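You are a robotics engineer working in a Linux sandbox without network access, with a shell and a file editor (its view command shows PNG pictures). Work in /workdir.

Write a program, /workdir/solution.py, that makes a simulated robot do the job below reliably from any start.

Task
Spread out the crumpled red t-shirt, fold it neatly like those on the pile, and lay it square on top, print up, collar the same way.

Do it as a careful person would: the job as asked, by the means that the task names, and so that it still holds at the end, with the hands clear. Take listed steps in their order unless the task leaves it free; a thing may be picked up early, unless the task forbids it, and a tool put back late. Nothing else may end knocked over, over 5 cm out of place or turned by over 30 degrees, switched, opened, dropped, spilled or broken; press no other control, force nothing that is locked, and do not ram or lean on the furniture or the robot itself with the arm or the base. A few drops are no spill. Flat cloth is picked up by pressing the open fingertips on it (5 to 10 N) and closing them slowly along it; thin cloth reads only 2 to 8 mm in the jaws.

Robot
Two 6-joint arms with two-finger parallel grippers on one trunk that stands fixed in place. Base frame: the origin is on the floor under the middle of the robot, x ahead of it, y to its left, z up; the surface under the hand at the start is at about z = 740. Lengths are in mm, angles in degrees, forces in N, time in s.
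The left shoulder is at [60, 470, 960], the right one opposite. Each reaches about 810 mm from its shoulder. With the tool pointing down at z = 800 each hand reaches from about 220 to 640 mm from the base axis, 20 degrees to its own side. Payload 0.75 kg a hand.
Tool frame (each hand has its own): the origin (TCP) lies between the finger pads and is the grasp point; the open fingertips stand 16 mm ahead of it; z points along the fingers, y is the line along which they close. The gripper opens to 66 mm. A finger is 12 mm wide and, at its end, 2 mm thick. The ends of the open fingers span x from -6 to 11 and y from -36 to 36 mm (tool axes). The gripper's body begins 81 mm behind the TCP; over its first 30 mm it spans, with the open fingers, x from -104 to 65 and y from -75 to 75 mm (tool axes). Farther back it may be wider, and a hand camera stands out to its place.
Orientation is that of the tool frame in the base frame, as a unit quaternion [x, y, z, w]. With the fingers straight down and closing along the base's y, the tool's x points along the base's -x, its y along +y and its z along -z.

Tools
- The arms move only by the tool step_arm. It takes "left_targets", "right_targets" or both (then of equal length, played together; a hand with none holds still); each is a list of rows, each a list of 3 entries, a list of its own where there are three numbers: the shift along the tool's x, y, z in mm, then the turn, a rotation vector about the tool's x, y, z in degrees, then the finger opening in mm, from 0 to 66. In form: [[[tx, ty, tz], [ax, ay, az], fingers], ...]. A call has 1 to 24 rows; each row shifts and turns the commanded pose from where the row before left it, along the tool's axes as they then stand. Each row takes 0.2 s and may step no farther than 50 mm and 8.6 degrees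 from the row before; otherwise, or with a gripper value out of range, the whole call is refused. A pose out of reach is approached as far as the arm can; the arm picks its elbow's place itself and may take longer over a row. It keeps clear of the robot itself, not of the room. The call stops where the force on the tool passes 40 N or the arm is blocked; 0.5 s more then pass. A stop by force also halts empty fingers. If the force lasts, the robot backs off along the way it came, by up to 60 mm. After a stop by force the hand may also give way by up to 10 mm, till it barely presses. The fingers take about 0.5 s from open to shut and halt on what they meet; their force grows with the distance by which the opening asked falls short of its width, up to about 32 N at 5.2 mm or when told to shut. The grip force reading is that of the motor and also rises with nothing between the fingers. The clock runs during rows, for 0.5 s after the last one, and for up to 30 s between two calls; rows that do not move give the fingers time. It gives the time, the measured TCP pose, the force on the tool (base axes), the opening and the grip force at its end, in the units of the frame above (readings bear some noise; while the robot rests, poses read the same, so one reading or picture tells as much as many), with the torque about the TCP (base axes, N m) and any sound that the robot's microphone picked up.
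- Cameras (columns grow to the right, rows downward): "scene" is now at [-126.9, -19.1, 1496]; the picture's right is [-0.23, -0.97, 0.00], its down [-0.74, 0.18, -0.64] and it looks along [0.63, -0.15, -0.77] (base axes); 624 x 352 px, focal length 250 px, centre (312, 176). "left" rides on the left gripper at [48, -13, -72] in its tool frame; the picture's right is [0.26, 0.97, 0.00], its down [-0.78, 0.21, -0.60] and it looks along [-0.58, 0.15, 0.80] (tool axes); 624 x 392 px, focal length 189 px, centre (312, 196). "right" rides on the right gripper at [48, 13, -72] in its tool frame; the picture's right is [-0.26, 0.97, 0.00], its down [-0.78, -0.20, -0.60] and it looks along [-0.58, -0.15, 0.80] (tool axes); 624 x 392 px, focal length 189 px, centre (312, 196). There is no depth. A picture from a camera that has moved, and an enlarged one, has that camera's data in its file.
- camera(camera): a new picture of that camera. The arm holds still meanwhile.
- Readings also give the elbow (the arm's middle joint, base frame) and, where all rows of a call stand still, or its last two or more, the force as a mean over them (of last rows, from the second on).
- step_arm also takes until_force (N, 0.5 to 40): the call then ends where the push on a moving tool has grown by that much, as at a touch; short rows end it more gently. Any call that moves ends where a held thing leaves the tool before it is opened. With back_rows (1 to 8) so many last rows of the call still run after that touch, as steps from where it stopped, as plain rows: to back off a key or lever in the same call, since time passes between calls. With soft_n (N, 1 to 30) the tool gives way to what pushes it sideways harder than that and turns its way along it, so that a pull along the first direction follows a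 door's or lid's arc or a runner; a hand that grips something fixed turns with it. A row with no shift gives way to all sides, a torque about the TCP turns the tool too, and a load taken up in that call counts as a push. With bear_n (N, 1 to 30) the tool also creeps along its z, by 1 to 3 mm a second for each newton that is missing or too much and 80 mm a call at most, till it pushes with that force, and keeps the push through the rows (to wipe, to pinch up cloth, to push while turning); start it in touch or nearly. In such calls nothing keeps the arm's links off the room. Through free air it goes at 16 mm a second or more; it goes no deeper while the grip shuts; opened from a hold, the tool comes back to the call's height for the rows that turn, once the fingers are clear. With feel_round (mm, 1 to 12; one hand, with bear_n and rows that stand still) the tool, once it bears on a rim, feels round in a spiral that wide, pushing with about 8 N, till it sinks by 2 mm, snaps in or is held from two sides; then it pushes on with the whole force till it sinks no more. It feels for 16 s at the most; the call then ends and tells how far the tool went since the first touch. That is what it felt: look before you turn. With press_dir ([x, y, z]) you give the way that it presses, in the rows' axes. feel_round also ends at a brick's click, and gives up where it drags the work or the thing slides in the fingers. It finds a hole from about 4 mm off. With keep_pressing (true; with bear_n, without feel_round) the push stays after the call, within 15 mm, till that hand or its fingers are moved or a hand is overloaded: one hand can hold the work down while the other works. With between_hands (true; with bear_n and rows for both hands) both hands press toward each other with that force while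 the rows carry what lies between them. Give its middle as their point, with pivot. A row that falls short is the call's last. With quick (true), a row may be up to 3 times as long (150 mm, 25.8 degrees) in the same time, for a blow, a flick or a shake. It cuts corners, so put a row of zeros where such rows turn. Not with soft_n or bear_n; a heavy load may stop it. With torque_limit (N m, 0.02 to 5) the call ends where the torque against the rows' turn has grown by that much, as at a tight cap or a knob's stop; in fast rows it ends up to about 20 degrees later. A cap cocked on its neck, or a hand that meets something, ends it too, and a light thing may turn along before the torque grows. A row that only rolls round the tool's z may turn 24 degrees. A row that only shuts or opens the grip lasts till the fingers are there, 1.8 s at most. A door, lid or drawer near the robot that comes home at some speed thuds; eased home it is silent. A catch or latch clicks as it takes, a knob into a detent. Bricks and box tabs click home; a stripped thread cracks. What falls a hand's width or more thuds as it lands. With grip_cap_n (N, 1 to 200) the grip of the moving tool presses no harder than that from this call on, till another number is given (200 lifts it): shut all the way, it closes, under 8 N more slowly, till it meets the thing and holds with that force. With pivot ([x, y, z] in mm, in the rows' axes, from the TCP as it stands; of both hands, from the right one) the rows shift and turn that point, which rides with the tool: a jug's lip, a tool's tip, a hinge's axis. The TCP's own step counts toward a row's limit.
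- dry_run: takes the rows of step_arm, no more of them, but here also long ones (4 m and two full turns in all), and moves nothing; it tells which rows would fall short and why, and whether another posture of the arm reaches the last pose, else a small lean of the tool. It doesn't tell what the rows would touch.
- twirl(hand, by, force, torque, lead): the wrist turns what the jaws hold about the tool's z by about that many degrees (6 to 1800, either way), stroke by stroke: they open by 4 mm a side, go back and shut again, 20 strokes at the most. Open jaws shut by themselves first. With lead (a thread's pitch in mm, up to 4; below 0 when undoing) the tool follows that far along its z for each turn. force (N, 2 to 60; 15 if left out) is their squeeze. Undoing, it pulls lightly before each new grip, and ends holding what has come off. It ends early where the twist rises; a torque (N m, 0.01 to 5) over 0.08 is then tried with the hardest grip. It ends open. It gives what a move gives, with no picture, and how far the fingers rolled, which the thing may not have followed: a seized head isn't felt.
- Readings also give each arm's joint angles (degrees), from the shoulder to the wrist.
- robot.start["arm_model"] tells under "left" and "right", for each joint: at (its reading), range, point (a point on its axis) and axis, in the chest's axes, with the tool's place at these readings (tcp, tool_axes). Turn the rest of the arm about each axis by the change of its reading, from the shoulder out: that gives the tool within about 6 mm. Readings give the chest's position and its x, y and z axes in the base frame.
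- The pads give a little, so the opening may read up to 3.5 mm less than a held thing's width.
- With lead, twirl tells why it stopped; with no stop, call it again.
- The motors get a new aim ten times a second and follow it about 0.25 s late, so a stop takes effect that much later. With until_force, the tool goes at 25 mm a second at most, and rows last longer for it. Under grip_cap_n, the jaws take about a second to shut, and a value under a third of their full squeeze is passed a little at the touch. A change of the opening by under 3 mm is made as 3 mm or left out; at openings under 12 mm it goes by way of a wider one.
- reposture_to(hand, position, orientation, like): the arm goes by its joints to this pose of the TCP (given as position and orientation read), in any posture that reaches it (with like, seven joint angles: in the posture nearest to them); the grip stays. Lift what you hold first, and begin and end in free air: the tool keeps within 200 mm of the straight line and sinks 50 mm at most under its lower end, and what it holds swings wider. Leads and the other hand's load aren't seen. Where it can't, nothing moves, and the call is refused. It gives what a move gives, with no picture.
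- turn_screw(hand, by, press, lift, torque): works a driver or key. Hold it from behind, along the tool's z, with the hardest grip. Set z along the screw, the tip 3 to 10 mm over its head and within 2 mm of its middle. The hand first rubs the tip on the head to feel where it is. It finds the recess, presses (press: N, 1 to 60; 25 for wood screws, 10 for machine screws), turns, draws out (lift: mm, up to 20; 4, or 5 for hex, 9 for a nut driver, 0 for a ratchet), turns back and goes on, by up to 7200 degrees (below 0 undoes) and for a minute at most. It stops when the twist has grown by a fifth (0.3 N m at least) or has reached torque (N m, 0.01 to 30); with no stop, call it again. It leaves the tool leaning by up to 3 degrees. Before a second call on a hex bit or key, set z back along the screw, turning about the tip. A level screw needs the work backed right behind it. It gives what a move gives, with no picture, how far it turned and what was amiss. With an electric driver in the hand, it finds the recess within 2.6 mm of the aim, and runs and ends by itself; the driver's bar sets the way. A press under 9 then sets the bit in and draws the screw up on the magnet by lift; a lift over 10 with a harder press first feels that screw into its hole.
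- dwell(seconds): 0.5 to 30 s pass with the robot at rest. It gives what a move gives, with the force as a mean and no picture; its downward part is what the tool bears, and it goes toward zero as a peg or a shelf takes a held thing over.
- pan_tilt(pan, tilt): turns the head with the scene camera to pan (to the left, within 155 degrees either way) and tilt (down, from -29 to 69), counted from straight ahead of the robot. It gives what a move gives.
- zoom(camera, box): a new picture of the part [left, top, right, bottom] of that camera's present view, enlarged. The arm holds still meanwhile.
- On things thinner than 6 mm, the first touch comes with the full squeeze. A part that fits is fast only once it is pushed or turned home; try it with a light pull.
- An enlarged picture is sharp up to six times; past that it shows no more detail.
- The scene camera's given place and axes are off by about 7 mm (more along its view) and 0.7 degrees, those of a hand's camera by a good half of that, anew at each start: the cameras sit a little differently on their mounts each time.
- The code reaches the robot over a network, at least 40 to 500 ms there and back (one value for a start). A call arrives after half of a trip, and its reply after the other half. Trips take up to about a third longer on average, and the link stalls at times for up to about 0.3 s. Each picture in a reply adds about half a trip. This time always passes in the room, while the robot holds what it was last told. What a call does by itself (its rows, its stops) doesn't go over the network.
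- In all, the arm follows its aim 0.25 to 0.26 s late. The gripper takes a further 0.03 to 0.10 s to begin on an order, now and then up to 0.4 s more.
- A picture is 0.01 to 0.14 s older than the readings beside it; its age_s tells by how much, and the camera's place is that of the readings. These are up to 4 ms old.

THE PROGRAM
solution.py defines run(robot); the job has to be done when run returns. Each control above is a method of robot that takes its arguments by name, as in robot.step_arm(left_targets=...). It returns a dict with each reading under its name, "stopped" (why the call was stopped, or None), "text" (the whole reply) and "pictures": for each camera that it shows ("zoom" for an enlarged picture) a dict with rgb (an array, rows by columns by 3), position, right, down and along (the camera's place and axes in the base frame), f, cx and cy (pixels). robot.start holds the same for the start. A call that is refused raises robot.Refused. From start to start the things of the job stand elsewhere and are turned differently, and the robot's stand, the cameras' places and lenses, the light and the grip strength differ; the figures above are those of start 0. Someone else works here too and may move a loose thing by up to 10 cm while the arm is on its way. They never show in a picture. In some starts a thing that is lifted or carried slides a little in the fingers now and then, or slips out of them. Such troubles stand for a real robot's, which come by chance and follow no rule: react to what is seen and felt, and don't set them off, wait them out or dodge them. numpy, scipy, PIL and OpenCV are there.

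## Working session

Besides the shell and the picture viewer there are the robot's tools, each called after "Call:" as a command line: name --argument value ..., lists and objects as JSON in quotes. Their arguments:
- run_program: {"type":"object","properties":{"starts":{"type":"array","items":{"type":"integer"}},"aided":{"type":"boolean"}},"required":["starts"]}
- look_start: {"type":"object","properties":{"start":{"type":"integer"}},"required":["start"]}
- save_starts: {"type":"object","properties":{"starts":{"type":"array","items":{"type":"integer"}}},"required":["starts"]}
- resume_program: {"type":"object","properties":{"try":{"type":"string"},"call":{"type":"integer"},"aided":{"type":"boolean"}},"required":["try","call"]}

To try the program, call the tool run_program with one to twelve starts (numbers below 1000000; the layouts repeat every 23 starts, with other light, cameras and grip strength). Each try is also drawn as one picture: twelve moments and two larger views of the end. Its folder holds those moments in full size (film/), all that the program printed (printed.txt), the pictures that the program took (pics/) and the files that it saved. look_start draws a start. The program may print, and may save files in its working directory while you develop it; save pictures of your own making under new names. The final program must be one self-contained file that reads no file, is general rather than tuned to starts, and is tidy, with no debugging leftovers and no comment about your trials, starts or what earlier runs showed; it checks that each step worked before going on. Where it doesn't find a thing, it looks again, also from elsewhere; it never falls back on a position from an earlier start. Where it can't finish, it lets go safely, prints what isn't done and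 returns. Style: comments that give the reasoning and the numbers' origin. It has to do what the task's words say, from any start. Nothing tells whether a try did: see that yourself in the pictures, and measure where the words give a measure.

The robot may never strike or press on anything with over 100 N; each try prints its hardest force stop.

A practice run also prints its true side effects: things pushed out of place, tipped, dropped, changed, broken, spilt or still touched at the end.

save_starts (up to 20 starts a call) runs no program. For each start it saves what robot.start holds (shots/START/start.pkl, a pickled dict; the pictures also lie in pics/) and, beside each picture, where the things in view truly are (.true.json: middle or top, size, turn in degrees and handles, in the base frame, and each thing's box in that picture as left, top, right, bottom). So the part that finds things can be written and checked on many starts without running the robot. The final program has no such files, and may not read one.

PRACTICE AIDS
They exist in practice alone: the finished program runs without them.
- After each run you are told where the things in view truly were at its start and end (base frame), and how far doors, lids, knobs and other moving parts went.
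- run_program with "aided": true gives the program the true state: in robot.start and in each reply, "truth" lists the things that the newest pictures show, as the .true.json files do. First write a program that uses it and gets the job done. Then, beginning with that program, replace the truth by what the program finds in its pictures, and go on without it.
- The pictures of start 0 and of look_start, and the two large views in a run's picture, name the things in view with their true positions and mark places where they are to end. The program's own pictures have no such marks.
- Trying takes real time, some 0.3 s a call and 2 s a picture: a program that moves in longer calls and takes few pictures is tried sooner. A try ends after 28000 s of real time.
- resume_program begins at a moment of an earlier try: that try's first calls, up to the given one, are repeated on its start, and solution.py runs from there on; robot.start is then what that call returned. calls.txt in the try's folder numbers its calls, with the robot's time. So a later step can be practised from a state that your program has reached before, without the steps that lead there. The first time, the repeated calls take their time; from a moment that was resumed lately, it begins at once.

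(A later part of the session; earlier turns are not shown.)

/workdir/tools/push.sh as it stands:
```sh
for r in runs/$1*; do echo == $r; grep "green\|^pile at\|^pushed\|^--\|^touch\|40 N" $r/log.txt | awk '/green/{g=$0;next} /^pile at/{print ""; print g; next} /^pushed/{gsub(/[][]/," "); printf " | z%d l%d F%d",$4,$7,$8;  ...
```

Call:
run_program --starts '[43,39,46,45]' --aided true

```text
start 43: the program ran to its end; ended at 69 s after 33 calls; force stops 0; side effects: none; picture: runs/051_start43/film.png
truly, at the start (base frame, mm): small red t-shirt middle [487.0, 174.0, 753.0], its own corners (two of the hem, then the upper outer ends) [[558.0, 296.0, 757.0], [411.0, 184.0, 741.0], [666.0, 167.0, 744.0], [507.0, 130.0, 756.0]], the middle of its top edge [508.0, 141.0, 750.0], 34% lying open; folded green t-shirt middle [470.0, -281.0, 792.0], turned -90.0 degrees; folded cream t-shirt middle [478.0, -275.0, 771.0], turned -89.0 degrees; folded green t-shirt middle [470.0, -283.0, 750.0], turned -91.0 degrees
truly, at the end (base frame, mm): small red t-shirt middle [487.0, 174.0, 753.0], its own corners (two of the hem, then the upper outer ends) [[558.0, 296.0, 757.0], [411.0, 184.0, 741.0], [666.0, 167.0, 744.0], [507.0, 130.0, 756.0]], the middle of its top edge [508.0, 141.0, 750.0], 34% lying open; folded green t-shirt middle [451.0, -287.0, 792.0], turned -86.0 degrees; folded cream t-shirt middle [462.0, -283.0, 771.0], turned -86.0 degrees; folded green t-shirt middle [461.0, -283.0, 750.0], turned -86.0 degrees

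start 39: the program ran to its end; ended at 72 s after 34 calls; force stops 0; side effects: none; picture: runs/051_start39/film.png
truly, at the start (base frame, mm): small red t-shirt middle [308.0, 46.0, 753.0], its own corners (two of the hem, then the upper outer ends) [[389.0, 161.0, 757.0], [233.0, 62.0, 741.0], [486.0, 23.0, 744.0], [324.0, 0.0, 755.0]], the middle of its top edge [326.0, 11.0, 750.0], 35% lying open; folded green t-shirt middle [320.0, -331.0, 792.0], turned -90.0 degrees; folded cream t-shirt middle [328.0, -325.0, 771.0], turned -89.0 degrees; folded green t-shirt middle [320.0, -333.0, 750.0], turned -91.0 degrees; low laundry basket middle [590.0, 520.0, 777.0], turned -87.0 degrees
truly, at the end (base frame, mm): small red t-shirt middle [308.0, 46.0, 753.0], its own corners (two of the hem, then the upper outer ends) [[389.0, 161.0, 757.0], [233.0, 62.0, 741.0], [486.0, 23.0, 743.0], [324.0, 0.0, 755.0]], the middle of its top edge [326.0, 11.0, 750.0], 35% lying open; folded green t-shirt middle [328.0, -328.0, 792.0], turned -81.0 degrees; folded cream t-shirt middle [336.0, -325.0, 771.0], turned -81.0 degrees; folded green t-shirt middle [333.0, -326.0, 750.0], turned -82.0 degrees; low laundry basket middle [590.0, 520.0, 777.0], turned -87.0 degrees

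start 46: the program ran to its end; ended at 54 s after 30 calls; force stops 0; side effects: none; picture: runs/051_start46/film.png
truly, at the start (base frame, mm): small red t-shirt middle [394.0, 42.0, 753.0], its own corners (two of the hem, then the upper outer ends) [[438.0, 176.0, 757.0], [318.0, 35.0, 741.0], [571.0, 74.0, 744.0], [424.0, 3.0, 756.0]], the middle of its top edge [422.0, 15.0, 750.0], 35% lying open; folded green t-shirt middle [370.0, -381.0, 792.0], turned -90.0 degrees; folded cream t-shirt middle [378.0, -375.0, 771.0], turned -89.0 degrees; folded green t-shirt middle [370.0, -383.0, 750.0], turned -91.0 degrees
truly, at the end (base frame, mm): small red t-shirt middle [394.0, 42.0, 753.0], its own corners (two of the hem, then the upper outer ends) [[438.0, 176.0, 757.0], [318.0, 35.0, 741.0], [571.0, 74.0, 744.0], [424.0, 3.0, 756.0]], the middle of its top edge [422.0, 15.0, 750.0], 35% lying open; folded green t-shirt middle [382.0, -388.0, 792.0], turned -88.0 degrees; folded cream t-shirt middle [390.0, -385.0, 771.0], turned -87.0 degrees; folded green t-shirt middle [386.0, -386.0, 750.0], turned -87.0 degrees; low laundry basket middle [640.0, 470.0, 777.0], turned -87.0 degrees

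start 45: the program ran to its end; ended at 51 s after 28 calls; force stops 0; side effects: none; picture: runs/051_start45/film.png
truly, at the start (base frame, mm): small red t-shirt middle [493.0, 100.0, 753.0], its own corners (two of the hem, then the upper outer ends) [[544.0, 231.0, 757.0], [417.0, 97.0, 741.0], [671.0, 120.0, 744.0], [520.0, 59.0, 755.0]], the middle of its top edge [519.0, 71.0, 750.0], 34% lying open; folded green t-shirt middle [470.0, -331.0, 792.0], turned -90.0 degrees; folded cream t-shirt middle [478.0, -325.0, 771.0], turned -89.0 degrees; folded green t-shirt middle [470.0, -333.0, 750.0], turned -91.0 degrees
truly, at the end (base frame, mm): small red t-shirt middle [493.0, 100.0, 753.0], its own corners (two of the hem, then the upper outer ends) [[544.0, 231.0, 757.0], [417.0, 97.0, 741.0], [671.0, 120.0, 744.0], [520.0, 59.0, 755.0]], the middle of its top edge [519.0, 71.0, 750.0], 34% lying open; folded green t-shirt middle [459.0, -335.0, 792.0], turned -94.0 degrees; folded cream t-shirt middle [466.0, -336.0, 771.0], turned -92.0 degrees; folded green t-shirt middle [463.0, -336.0, 750.0], turned -93.0 degrees
```

```bash
cd /workdir; bash tools/push.sh 051
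```

```text
== runs/051_start39

     green ([320, -331, 792], -90.0) ([328, -325, 771], -89.0) ([320, -333, 750], -91.0)

     green ([320, -331, 792], -90.0) ([328, -325, 771], -89.0) ([320, -333, 750], -91.0)
-- fetchtouch [ 304. -454.  742.] 1.7 stopped in row 20  | z747 l-4 F-6 | z748 l-4 F-1 | z752 l0 F4 | z748 l1 F4
     green ([318, -226, 792], -81.0) ([325, -220, 771], -80.0) ([321, -225, 750], -82.0)
-- hometouch [ 307. -113.  741.] 0.3 stopped in row 20  | z741 l-9 F-4 | z745 l-8 F-5 | z746 l-8 F-4 | z747 l-7 F-6
     green ([335, -348, 792], -87.0) ([342, -347, 771], -86.0) ([338, -348, 750], -87.0)
touch [ 397. -468.  744.] 4.0 stopped in row 20  | z746 l-7 F-4 | z749 l-6 F-5
     green ([328, -328, 792], -81.0) ([336, -325, 771], -81.0) ([333, -326, 750], -82.0)
== runs/051_start43

     green ([470, -281, 792], -90.0) ([478, -275, 771], -89.0) ([470, -283, 750], -91.0)

     green ([470, -281, 792], -90.0) ([478, -275, 771], -89.0) ([470, -283, 750], -91.0)
touch [ 510. -159.  743.] 1.0 stopped in row 20  | z743 l-10 F-3 | z744 l-13 F-5
     green ([460, -327, 792], -91.0) ([466, -323, 771], -90.0) ([462, -323, 750], -92.0)
-- fetchtouch [ 505. -446.  745.] 2.0 stopped in row 22  | z745 l-10 F-4 | z749 l-9 F-5 | z749 l-9 F-4 | z750 l-8 F-4
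     green ([434, -232, 792], -86.0) ([447, -231, 771], -86.0) ([447, -232, 750], -86.0)
-- hometouch [ 362. -124.  744.] 1.1 stopped in row 20  | z743 l-10 F-3 | z747 l-10 F-4 | z747 l-10 F-4
     green ([451, -287, 792], -86.0) ([462, -283, 771], -86.0) ([461, -283, 750], -86.0)
== runs/051_start45

     green ([470, -331, 792], -90.0) ([478, -325, 771], -89.0) ([470, -333, 750], -91.0)

     green ([470, -331, 792], -90.0) ([478, -325, 771], -89.0) ([470, -333, 750], -91.0)
-- fetchtouch [ 520. -442.  743.] 4.8 stopped in row 23  | z744 l-8 F-4 | z746 l-10 F-5 | z747 l-9 F-4 | z747 l-9 F-4
     green ([456, -236, 792], -90.0) ([466, -233, 771], -87.0) ([461, -239, 750], -90.0)
-- hometouch [ 437. -115.  744.] 2.0 stopped in row 23  | z744 l-9 F-2 | z747 l-10 F-4 | z747 l-10 F-4 | z748 l-9 F-4
     green ([459, -335, 792], -94.0) ([466, -336, 771], -92.0) ([463, -336, 750], -93.0)
== runs/051_start46

     green ([370, -381, 792], -90.0) ([378, -375, 771], -89.0) ([370, -383, 750], -91.0)

     green ([370, -381, 792], -90.0) ([378, -375, 771], -89.0) ([370, -383, 750], -91.0)
-- fetchtouch [ 365. -495.  742.] 3.0 stopped in row 20  | z745 l-7 F-5 | z749 l-5 F-4 | z748 l-4 F-5 | z748 l-4 F-2 | z749 l-1 F0
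     green ([364, -234, 792], -85.0) ([372, -227, 771], -83.0) ([368, -232, 750], -85.0)
-- hometouch [ 352. -116.  740.] 1.1 stopped in row 23  | z741 l-8 F-4 | z745 l-8 F-5 | z745 l-8 F-4 | z747 l-7 F-4 | z746 l-6 F-4
     green ([382, -388, 792], -88.0) ([390, -385, 771], -87.0) ([386, -386, 750], -87.0)
```

```bash
cd /workdir; ls; wc -l src/*.py; cat build.sh final.sh; cat src/a_doc.py
```

```text
__pycache__
build.sh
exp
final.sh
pics
runs
shots
solution.py
src
start0
tools
view
   13 src/a_doc.py
  227 src/a_motion.py
  306 src/b_vision.py
  724 src/c_job.py
   49 src/dev_log.py
 1319 total
#!/bin/bash
cd /workdir; cat src/[a-c]_*.py src/dev_log.py exp/$1.py > solution.py; python -m py_compile solution.py
#!/bin/bash
cd /workdir; cat src/[a-c]_*.py | grep -v '#DEV$' > solution.py; python -m py_compile solution.py
"""Spread out the red t-shirt, fold it like those on the pile and lay it square on top.

1. The heap is hung from a corner and from the end that then trails, and laid out by this diagonal.
   That leaves neck and shoulders flat.
2. Hung from its shoulders, the shirt is laid out print down, with its collar toward the robot.
3. The sleeves are folded in and take the sides with them; the sides are drawn further in at the hem.
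4. The shoulders are brought over the hem, which turns the print up and the collar away from the robot.
5. The packet keeps its shape only when carried by both sides, and the left hand does not reach the pile.
   So the pile is slid nearer, gets the packet, and is slid back to its place.

Every step begins with a look that checks the step before. Lengths are in mm and angles in degrees,
in the robot's base frame.
"""
```

```bash
cd /workdir; cat src/a_motion.py
```

```text
from collections import namedtuple
from contextlib import suppress

import cv2
import numpy as np
from scipy import ndimage
from scipy.spatial.transform import Rotation as Rot

LEFT, RIGHT = 'left', 'right'
HANDS = (LEFT, RIGHT)
SIDE = {LEFT: 1, RIGHT: -1}          # sign of y on each hand's own side
OTHER = {LEFT: RIGHT, RIGHT: LEFT}
SHOULDER = {hand: np.array([60., 470 * SIDE[hand], 960]) for hand in HANDS}
TABLE = 740.
TIP = np.array([3., 0, 15])          # middle of the fingertips, in the tool frame
DOWN = Rot.from_quat([0, 1, 0, 0])   # fingers down, closing along the base's y


class Setback(Exception):
    """A step did not work out; it is tried again from what is then seen."""


class Spoilt(Setback):
    """The shirt does not lie as this step needs it, and has to be spread out anew."""


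def vec(*parts):
    return np.hstack(parts).astype(float)


def unit(v):
    return v / np.linalg.norm(v)


def direction(degrees):
    return np.array([np.cos(np.radians(degrees)), np.sin(np.radians(degrees))])


def bearing(v):
    return np.degrees(np.arctan2(v[1], v[0]))


def wrap(degrees, period=360):
    return (degrees + period / 2) % period - period / 2


# ---------------------------------------------------------------- the arms

def radial(hand, point):
    """Heading from the hand's shoulder to a point."""
    return bearing(np.asarray(point)[:2] - SHOULDER[hand][:2])


def attitude(yaw, lean=0, toward=None):
    """Fingers down and closing across the heading yaw, then leant so that they point toward a heading."""
    axis = vec(direction((yaw if toward is None else toward) - 90), 0)
    return Rot.from_rotvec(axis * np.radians(lean)) * Rot.from_euler('z', yaw, degrees=True) * DOWN


def lean_of(rot):
    return np.degrees(np.arccos(np.clip(-rot.apply([0, 0, 1])[2], -1, 1)))


def steepest(tip):
    """The lean at which the gripper's body (65 mm to the side, 97 mm behind the tips) is 15 mm over the table."""
    return np.interp(tip[2] - TABLE, [0, 30, 70, 300], [46, 55, 66, 82])


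def spare_reach(hand, tip, rot):
    """Reach left over at a pose, in mm.

    From the arm model: upper arm 306, forearm 300, wrist to TCP 200. The shoulder stops with the
    elbow 302 out and 46 up, so below that only the forearm reaches on.
    """
    wrist = tip - rot.apply(TIP + [0, 0, 200]) - SHOULDER[hand]
    out = np.hypot(wrist[0], wrist[1])
    if wrist[2] > 90:
        return 603 - np.hypot(out, wrist[2])
    return 300 - np.hypot(max(out - 302, 0), wrist[2] - 46)


Goal = namedtuple('Goal', 'tip rot gap', defaults=(None, None, None))   # None: as before


def in_air(hand, tip, yaw=None, gap=None, lean=0, toward=None):
    """A goal that leans outward just as far as the reach asks; leaning in the arm's plane spares the wrist."""
    tip = vec(tip)
    out = radial(hand, tip)
    leans = np.arange(min(lean, steepest(tip)), steepest(tip) + 1, 2)
    rots = [attitude(out if yaw is None else yaw, each, out if toward is None else toward) for each in leans]
    spare = np.array([spare_reach(hand, tip, rot) for rot in rots])
    best = np.argmax(np.minimum(spare, 20))
    if spare[best] < 8:      # beyond reach: stop short in x, which keeps the hands' distance in y
        return in_air(hand, tip - [4, 0, 0], yaw, gap, lean, toward) if tip[0] > 250 else Goal(tip, rots[best], gap)
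    return Goal(tip, rots[best], gap)


def within_reach(hand, goal):
    """The goal, leant outward by as little as keeps the wrist in reach; if that won't do, drawn in as well."""
    out = radial(hand, goal.tip)
    rots = [attitude(0, more, out) * DOWN.inv() * goal.rot for more in range(0, 40, 2)]
    rots = rots[:1] + [rot for rot in rots if lean_of(rot) <= steepest(goal.tip)]
    rot = max(rots, key=lambda each: min(spare_reach(hand, goal.tip, each), 7))
    return Goal(goal.tip - vec(direction(out), 0) * max(5 - spare_reach(hand, goal.tip, rot), 0), rot, goal.gap)


def on_table(hand, point, yaw=None, lean=0):
    """A goal with both fingertips on a point of the table, as near the wished yaw as reach allows; else None."""
    tip, out = vec(point, TABLE), radial(hand, point)
    if tip[0] < 245:         # the gripper would meet the robot's own plate, which ends at x = 185
        return None
    yaw = out if yaw is None else out + wrap(yaw - out)
    for turned in np.linspace(yaw, out, 10):
        for leant in range(lean, 45, 2):
            # Both fingertips still press if the jaws tilt sideways by up to 5 degrees.
            skew = np.degrees(np.arcsin(min(5 / max(leant, 1), 1)))
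            rot = attitude(turned, leant, turned + np.clip(out - turned, -skew, skew))
            if spare_reach(hand, tip, rot) > 8:
                return Goal(tip, rot)
    return None


class Arms:
    """Moves the fingertips along straight lines between goals given in the base frame."""

    def __init__(self, robot):
        self.robot = robot
        self.reading = robot.start
        self.asked = {}                  # the goals as they were sent
        self.wished = {}                 # the attitudes before any lean was added for reach
        for hand in HANDS:
            self.take_as_asked(hand, 0 if self.reading[hand + '_grip_force'] > 2 else min(self.gap(hand), 66))

    def take_as_asked(self, hand, gap):
        self.asked[hand], self.wished[hand] = Goal(self.tip(hand), self.rot(hand), gap), self.rot(hand)

    def rot(self, hand):
        return Rot.from_quat(self.reading[hand + '_orientation'])

    def tip(self, hand):
        return vec(self.reading[hand + '_position']) + self.rot(hand).apply(TIP)

    def gap(self, hand):
        return self.reading[hand + '_finger_gap']

    def lag(self, hand):
        """How far the soft joints leave the fingertips from where they were sent."""
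        return self.tip(hand) - self.asked[hand].tip

    def upward_force(self, hand):
        return self.reading[hand + '_contact_force'][2]

    def give(self, hand):
        """How far the arm yields to a newton from below: as a cantilever does, 1.4 mm at 650 from the shoulder."""
        return 1.4 * (np.linalg.norm((self.tip(hand) - SHOULDER[hand])[:2]) / 650) ** 3

    def has_shut(self, hand):
        return self.reading[hand + '_grip_force'] > 4

    def holds(self, hand):
        """Empty jaws read 0; the shirt's two layers read 1 mm, and 2 when doubled."""
        return self.asked[hand].gap == 0 and self.gap(hand) > 0.15

    def move(self, *ways, step=45):
        """Pass through the ways, each a dict of hand: Goal, in rows of at most step mm and 7.5 degrees."""
        hands = [hand for hand in HANDS if any(hand in way for way in ways)]
        track = [{hand: self.asked[hand] for hand in hands}]
        for way in ways:
            begin = track[-1]
            end = {}
            for hand in hands:
                # A lean added for reach is not kept: on the way back it would take the wrist through its dead point.
                before = begin[hand]._replace(rot=self.wished[hand])
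                goal = Goal(*(old if new is None else new for new, old in zip(way.get(hand, Goal()), before)))
                end[hand], self.wished[hand] = within_reach(hand, goal), goal.rot
            shift = {hand: end[hand].tip - begin[hand].tip for hand in hands}
            turn = {hand: (begin[hand].rot.inv() * end[hand].rot).as_rotvec() for hand in hands}
            count = int(np.ceil(max(max(np.linalg.norm(shift[hand]) / step,
                                        np.degrees(np.linalg.norm(turn[hand])) / 7.5, 1) for hand in hands)))
            for part in np.arange(1, count + 1) / count:
                track.append({hand: Goal(begin[hand].tip + part * shift[hand],
                                         begin[hand].rot * Rot.from_rotvec(part * turn[hand]), end[hand].gap)
                              for hand in hands})
        for first in range(0, len(track) - 1, 24):
            self.play(track[first:first + 25])

    def play(self, track):
        """One call of step_arm from the first pose of the track to its last."""
        rows = {}
        for hand in track[0]:
            poses = [(goal.tip - goal.rot.apply(TIP), goal.rot, goal.gap) for goal in (each[hand] for each in track)]
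            rows[hand + '_targets'] = [
                [rot0.inv().apply(place - place0).tolist(), (rot0.inv() * rot).as_rotvec(degrees=True).tolist(), float(gap)]
                for (place0, rot0, _), (place, rot, gap) in zip(poses, poses[1:])]
        self.reading = self.robot.step_arm(**rows)
        self.asked.update(track[-1])
        stopped = self.reading['stopped']
        if stopped or 'out of reach' in self.reading['text'] or any(np.linalg.norm(self.lag(hand)) > 50 for hand in track[0]):
            # The call ended early for both hands, so later rows start from where they stand.
            reached = 1 + np.argmin([sum(np.linalg.norm(each[hand].tip - self.tip(hand)) for hand in each) for each in track[1:]])
            for hand in track[0]:
                self.take_as_asked(hand, track[reached][hand].gap)
            # Open fingers that press hard count as holding something, which seems lost as soon as they ease off.
            if not (stopped and 'left the tool' in stopped and all(goal.gap > 0 for goal in track[0].values())):
                raise Setback('a move ended early: %s' % (stopped or 'out of reach'))
            self.move(*track[reached:])

    def feel_down(self, hand, depth):
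        """Sink slowly till the fingers touch or have gone so deep; the joints' friction alone may read as 10 N."""
        goal = self.asked[hand]
        row = [goal.rot.inv().apply([0, 0, -depth / 24]).tolist(), [0, 0, 0], float(goal.gap)]
        self.reading = self.robot.step_arm(**{hand + '_targets': [row] * 24}, until_force=12)
        self.asked[hand] = goal._replace(tip=goal.tip - [0, 0, depth])
        if self.reading['stopped']:
            self.take_as_asked(hand, goal.gap)

    def unwind(self, hand):
        """Go aside joint by joint, which frees a wrist that has come to its stop."""
        goal = self.aside(hand)
        self.reading = self.robot.reposture_to(hand=hand, position=(goal.tip - goal.rot.apply(TIP)).tolist(),
                                               orientation=goal.rot.as_quat().tolist(), like=[0, -20, 0, 123, 0, 77, 0])
        self.take_as_asked(hand, self.asked[hand].gap)

    @staticmethod
    def aside(hand):
        """Beside the work and out of the scene camera's way."""
        return Goal(vec(300, 470 * SIDE[hand], 980), attitude(0), 40)
```

```bash
cd /workdir; cat src/b_vision.py
```

```text
# ---------------------------------------------------------------- pictures

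CELL = 2.                            # mm to a pixel of a plan view
CORNER = np.array([190., -560])      # base x, y of a plan view's first pixel
PLAN = CORNER + CELL * np.moveaxis(np.indices((300, 540)), 0, -1)   # base x, y of every pixel


class Picture:
    """A picture with its camera; fix turns the camera's axes by what calibration has found."""

    def __init__(self, data, fix=Rot.identity()):
        self.rgb = np.ascontiguousarray(data['rgb'])
        self.place = vec(data['position'])
        self.axes = fix.apply([data['right'], data['down'], data['along']])
        self.focal, self.centre = data['f'], vec(data['cx'], data['cy'])

    def project(self, points):
        seen = (np.asarray(points, float) - self.place) @ self.axes.T
        return self.centre + self.focal * seen[..., :2] / seen[..., 2:]

    def ray(self, pixel):
        return unit(vec((pixel - self.centre) / self.focal, 1) @ self.axes)

    def sample(self, points):
        """The colours seen at a grid of points; black outside the picture."""
        pixels = (self.project(points) - 0.5).astype(np.float32)
        return cv2.remap(self.rgb, pixels[..., 0], pixels[..., 1], cv2.INTER_LINEAR)

    def plan(self, height):
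        """The picture as seen from straight above, true for what lies at this height."""
        return self.sample(np.dstack([PLAN, np.full(PLAN.shape[:2], height)]))


def channels(rgb):
    return np.moveaxis(cv2.GaussianBlur(rgb.astype(np.float32), (0, 0), 0.7), -1, 0)


def is_red(rgb):
    """In any light the shirt's green lies a tenth of the way from its blue to its red, the wood's half way."""
    red, green, blue = channels(rgb)
    return (green < np.minimum(0.76 * red, red - 18)) & (green - blue < 0.29 * (red - blue))


def is_green(rgb):
    red, green, blue = channels(rgb)
    return (green > 25) & (green > 1.05 * red) & (green > 1.12 * blue)


def disc(radius):
    return cv2.getStructuringElement(cv2.MORPH_ELLIPSE, (2 * radius + 1,) * 2)


def opened(mask, radius):
    return cv2.morphologyEx(mask.astype(np.uint8), cv2.MORPH_OPEN, disc(radius)) > 0


def closed(mask, radius):
    return cv2.morphologyEx(mask.astype(np.uint8), cv2.MORPH_CLOSE, disc(radius)) > 0


def largest(mask):
    labels, count = ndimage.label(mask)
    return labels == 1 + np.argmax(np.bincount(labels.ravel())[1:]) if count else mask


def area(mask):
    return mask.sum() * CELL ** 2


def at_points(plan, points):
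    """A plan view's values at base x, y."""
    index = (np.asarray(points, float) - CORNER) / CELL
    return ndimage.map_coordinates(plan, np.moveaxis(np.atleast_2d(index), -1, 0), float, order=1, mode='nearest')


def outline(mask):
    """The outer boundary of a plan mask, in base x, y."""
    contours, _ = cv2.findContours(mask.astype(np.uint8), cv2.RETR_EXTERNAL, cv2.CHAIN_APPROX_NONE)
    return CORNER + CELL * max(contours, key=len)[:, 0, ::-1]


def shirt_in(rgb):
    """Masks of the shirt and of its green print; green that lies mostly outside the red's hull is something else."""
    labels, _ = ndimage.label(opened(is_red(rgb), 1))
    sizes = np.bincount(labels.ravel(), labels.ravel() > 0)
    red = (sizes > max(0.08 * sizes.max(), 0))[labels]       # an arm may cut the shirt in two
    printed, hull = np.zeros_like(red), np.zeros(red.shape, np.uint8)
    if red.any():
        cv2.fillConvexPoly(hull, cv2.convexHull(np.argwhere(red)[:, ::-1]), 1)
    labels, _ = ndimage.label(closed(is_green(rgb), 3) & ~red)
    for label in np.flatnonzero(np.bincount(labels.ravel())[1:] > 12) + 1:
        if hull[labels == label].mean() > 0.7:
            printed |= labels == label
    return ndimage.binary_fill_holes(closed(red | printed, 2)), printed


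class Frame:
    """A place and heading on the table: v runs along the heading, u to the left of it."""

    def __init__(self, origin, heading):
        self.origin, self.heading = vec(origin), wrap(heading)
        self.axes = np.array([direction(heading + 90), direction(heading)])

    def place(self, u, v):
        return self.origin + np.stack(np.broadcast_arrays(u, v), -1) @ self.axes

    def local(self, points):
        return (points - self.origin) @ self.axes.T

    def carried(self, before, after):
        """This frame as it would stand if it rode on another one that moves."""
        return Frame(after.place(*before.local(self.origin)), self.heading + after.heading - before.heading)


# ---------------------------------------------------------------- the shirt

# Points of the flat shirt's outline, measured in plan views: u from the middle line, v from the hem.
HEM, SLEEVE_TIP, SEAM = vec(155, 0), vec(255, 320), vec(148, 390)
FLAT_AREA = 146000.


class Sight:
    """The shirt as one picture shows it on the table."""

    def __init__(self, picture, height=TABLE + 4):
        self.picture, self.height = picture, height
        plan = picture.plan(height)
        self.mask, self.printed = shirt_in(plan)
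        self.cut_off = (ndimage.binary_dilation(self.mask, iterations=2) & ~plan.any(2)).any()
        inside = self.mask.astype(np.uint8)
        self.depth = CELL * (cv2.distanceTransform(inside, cv2.DIST_L2, 5)
                             - cv2.distanceTransform(1 - inside, cv2.DIST_L2, 5) + 0.5 - inside)

    def edge(self, start, way):
        """The last point with cloth on a ray of up to 300 mm; its start if there is none."""
        points = start + np.arange(300)[:, None] * way
        return points[np.flatnonzero(vec(1, at_points(self.depth, points[1:])) > 0).max()]

    def sides(self, frame, vs):
        """The outline's left and right points, each as the median of those at these distances along a frame."""
        return np.array([np.median([self.edge(frame.place(0, v), sign * frame.axes[0]) for v in vs], 0) for sign in (1, -1)])

    def inward(self, point):
        """The way from a point toward the cloth around it."""
        around = PLAN[self.mask & (np.linalg.norm(PLAN - point, axis=2) < 30 + max(at_points(self.depth, point)[0], 0))]
        return unit(around.mean(0) - point + 1e-6) if len(around) else vec(0, 0)

    def corners(self):
        """The outline, and how blunt it is at each point: the share of cloth in circles of 12 to 50 mm about it."""
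        # The print's pale dots would cut notches into an edge that runs through it.
        edge, cloth = outline(self.mask), cv2.dilate(self.printed.astype(np.float32), disc(10)) + self.mask
        return edge, np.mean([at_points(cv2.filter2D(cloth, -1, disc(r) / disc(r).sum()), edge) for r in (6, 10, 16, 25)], 0)

    def within(self, point, depth):
        """The nearest point that lies so deep inside the outline."""
        deep = PLAN[self.depth >= min(depth, self.depth.max())]
        return deep[np.argmin(np.linalg.norm(deep - point, axis=1))]

    def locate(self, shape, rough):
        """The frame near a rough one in which a piece of outline fits best, or None; points over 8 mm off count as hidden."""
        shifts = np.mgrid[-45:46:3, -45:46:3].reshape(2, -1).T
        fits = []
        for turn in np.arange(-21, 21.1, 1.5):
            points = Frame(rough.origin, rough.heading + turn).place(*shape.T)
            misfit = np.minimum(abs(at_points(self.depth, points + shifts[:, None])), 8).mean(1)
            fits.append((misfit.min(), Frame(rough.origin + shifts[misfit.argmin()], rough.heading + turn)))
        misfit, frame = min(fits, key=lambda each: each[0])
        LOG('misfit', round(misfit, 1))  #DEV
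        return frame if misfit < 6 else None

    def walk(self, point, distances):
        """The points so far on along the outline: anticlockwise, or clockwise for negative distances."""
        edge = ndimage.gaussian_filter1d(outline(self.mask), 1.2, axis=0, mode='wrap')
        if cv2.contourArea(edge.astype(np.float32), oriented=True) < 0:
            edge = edge[::-1]
        edge = np.roll(edge, -np.argmin(np.linalg.norm(edge - point, axis=1)), 0)
        gone = vec(0, np.cumsum(np.linalg.norm(np.diff(edge, axis=0), axis=1)))
        return np.stack([np.interp(distances, gone, each, period=gone[-1] + CELL) for each in edge.T], -1)

    def find_body(self):
        """Of a shirt with its hem away from the robot, the frame that runs from there midway between its sides."""
        cloth = PLAN[self.mask]
        line = Frame(cloth.mean(0) + [230, 0], 180)
        for _ in range(2):
            low, high = (self.sides(line, vs).mean(0) for vs in ((60, 80, 100), (160, 180, 200)))
            line = Frame(self.edge(high, unit(low - high + [1e-6, 0])), bearing(high - low))
        return line

    def find_neck(self):
        """The neckband's left and right end on such a shirt: two spikes, 98 to 116 apart, near the middle line's end."""
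        body = self.find_body()
        along = np.arange(-200, 201, 2)
        edge = self.walk(self.edge(body.place(0, 250), body.axes[1]), along)

        def turn(reach):
            heading = bearing((np.roll(edge, -reach, 0) - edge).T)
            return wrap(heading - np.roll(heading, reach))

        # A spike turns sharply within 10 mm, and unlike a corner has turned back again within 32.
        spike = np.minimum(turn(5) - 0.6 * np.maximum(turn(16), 0), 40)
        pairs = np.array([(first, first + apart) for apart in range(49, 59) for first in range(16, len(edge) - 16 - apart)])
        merit = spike[pairs].min(1) + 0.3 * spike[pairs].max(1) - 0.12 * abs(along[pairs].mean(1))
        return edge[pairs[merit.argmax()]]

    def find_seams(self):
        """For each hand, where a sleeve's seam meets the shoulder's edge; None if the shoulders do not show.

        Cloth bends but does not stretch, so a seam lies a known way along the outline: 100 from the neckband's end.
        """
        if area(self.mask) > 0.8 * FLAT_AREA:
            return {hand: self.walk(end, -100 * SIDE[hand]) for hand, end in zip(HANDS, self.find_neck())}
        # From a sleeve's tip that trails they lie 128 and up to 430 on; only that edge runs so far without a corner.
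        edge, found = outline(self.mask), []
        for hand in HANDS:
            tip = edge[np.argmax(edge @ [-1, 0.7 * SIDE[hand]])]
            cuff, cut, near, neck, end, *beyond = self.walk(tip, SIDE[hand] * vec(-40, 40, 128, 200, 400, range(430, 330, -5)))
            sharp, straight, reach = np.linalg.norm([cuff - cut, neck - tip, end - tip], axis=1)
            LOG('chain', hand, round(sharp), round(straight), round(reach))  #DEV
            if sharp < 68 and straight > 186 and reach > 342:
                # Ridges take up some of that way, but the other sleeve points straight away from the robot.
                far = next((point for point in beyond if point[0] < edge[:, 0].max() - 118), beyond[-1])
                found.append((reach, {hand: near, OTHER[hand]: far}))
        return max(found, key=lambda each: each[0])[1] if found else None


# ---------------------------------------------------------------- folded shirts

PILE_TOP = TABLE + 62                # three folded shirts of about 21 mm
PILE_SIZE = vec(175, 215)            # of its top face, across and along; the rounded edges add 7 all round
NEAT_SIZE = PILE_SIZE + 14
SEEN_SIZE = NEAT_SIZE - [0, 14]      # up to the middle of the collar, where fit_box puts the far side
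CORNERS = NEAT_SIZE / 2 * [[1, 1], [1, -1], [-1, -1], [-1, 1]]


def fit_box(mask, rough, straight=2):
    """Frame and size of the rectangle that a folded shirt fills, with a heading near a rough one.

    The heading is taken from so many of its sides, in the order right, left, near.
    """
    edge = outline(mask)

    def sides(heading):
        """Per side, the offsets of the outline's points along its middle part."""
        local = Frame(edge.mean(0), heading).local(edge)
        part = 2 * (local - local.min(0)) / np.ptp(local, axis=0) - 1
        return [local[(abs(part[:, 1 - axis]) < 0.75) & (sign * part[:, axis] > 0.55), axis] for axis in (0, 1) for sign in (-1, 1)]

    def roughness(heading):
        return sum(abs(side - np.median(side)).mean() if len(side) else np.inf for side in sides(heading)[:straight])

    heading = min(rough + np.arange(-15, 15.1, 0.5), key=roughness)
    right, left, near, far = (np.median(side) if len(side) else 0 for side in sides(heading))
    low, high = vec(right, near), vec(left, far)
    return Frame(Frame(edge.mean(0), heading).place(*(low + high) / 2), heading), high - low


def sticks_out(mask, frame, size):
    """How far a mask passes the right, left and near side of a rectangle; at the far side stands the collar."""
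    u, v = frame.local(outline(mask)).T
    return max(abs(u).max() - size[0] / 2, -v.min() - size[1] / 2)


def find_pile(picture):
    """The frame at the middle of the pile's top shirt, heading for its collar; None if it is not in full view."""
    plan = picture.plan(PILE_TOP - 8)     # the outline seen is that of the rounded edge, a little under the top
    top = largest(opened(ndimage.binary_fill_holes(closed(largest(opened(is_green(plan), 2)), 1)), 6))
    if not 0.75 < area(top) / PILE_SIZE.prod() < 1.25:
        return None
    extent, angle = cv2.minAreaRect(outline(top).astype(np.float32))[1:]
    pile, size = fit_box(top, angle + (90 if extent[1] > extent[0] else 0))
    if abs(size - PILE_SIZE).max() > 22:
        return None
    # The print's pale dots and bow lie toward the fold, away from the collar.
    red = channels(plan)[0]
    pale = top & (red > 1.6 * np.median(red[top])) & (ndimage.distance_transform_edt(top) > 6)
    if pale.any() and pile.local(PLAN[pale])[:, 1].mean() > 0:
        return Frame(pile.origin, pile.heading + 180)
    return pile


# ---------------------------------------------------------------- the robot and the table in pictures

def find_fingertip(picture, empty, tip, rot):
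    """The pixel of a shut gripper's tip, given the same view without it; None if it is not near where it is read."""
    expected = picture.project(tip)
    along = unit(expected - picture.project(tip - rot.apply([0, 0, 30])))
    now, before = channels(picture.rgb), channels(empty.rgb)
    # The black fingers leave under half of the light that the table or the shirt gave; their shadow leaves more.
    nearby = np.hypot(*(np.indices(now.shape[1:]) - expected[::-1, None, None])) < 40
    finger = largest(nearby & (now[0] < 0.5 * before[0]))
    pixels = np.argwhere(finger)[:, ::-1] + 0.5
    if len(pixels) < 60:
        return None
    ahead = pixels @ along
    found = pixels[ahead > ahead.max() - 1.5].mean(0)
    return found if np.linalg.norm(found - expected) < 32 else None


def find_near_edge(sight):
    """The least x at which the table is seen: it ends there, or the robot's grey plate hides the rest."""
    red, _, blue = channels(sight.picture.plan(TABLE))
    free = (abs(PLAN[0, :, 1] - 60) < 230) & (sight.depth[:70].max(0) < -20)
    warmth = np.median((red - blue)[:70, free], axis=1)
    return PLAN[np.flatnonzero(vec(0, warmth) < 0.55 * np.median(warmth[50:])).max(), 0, 0]
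```

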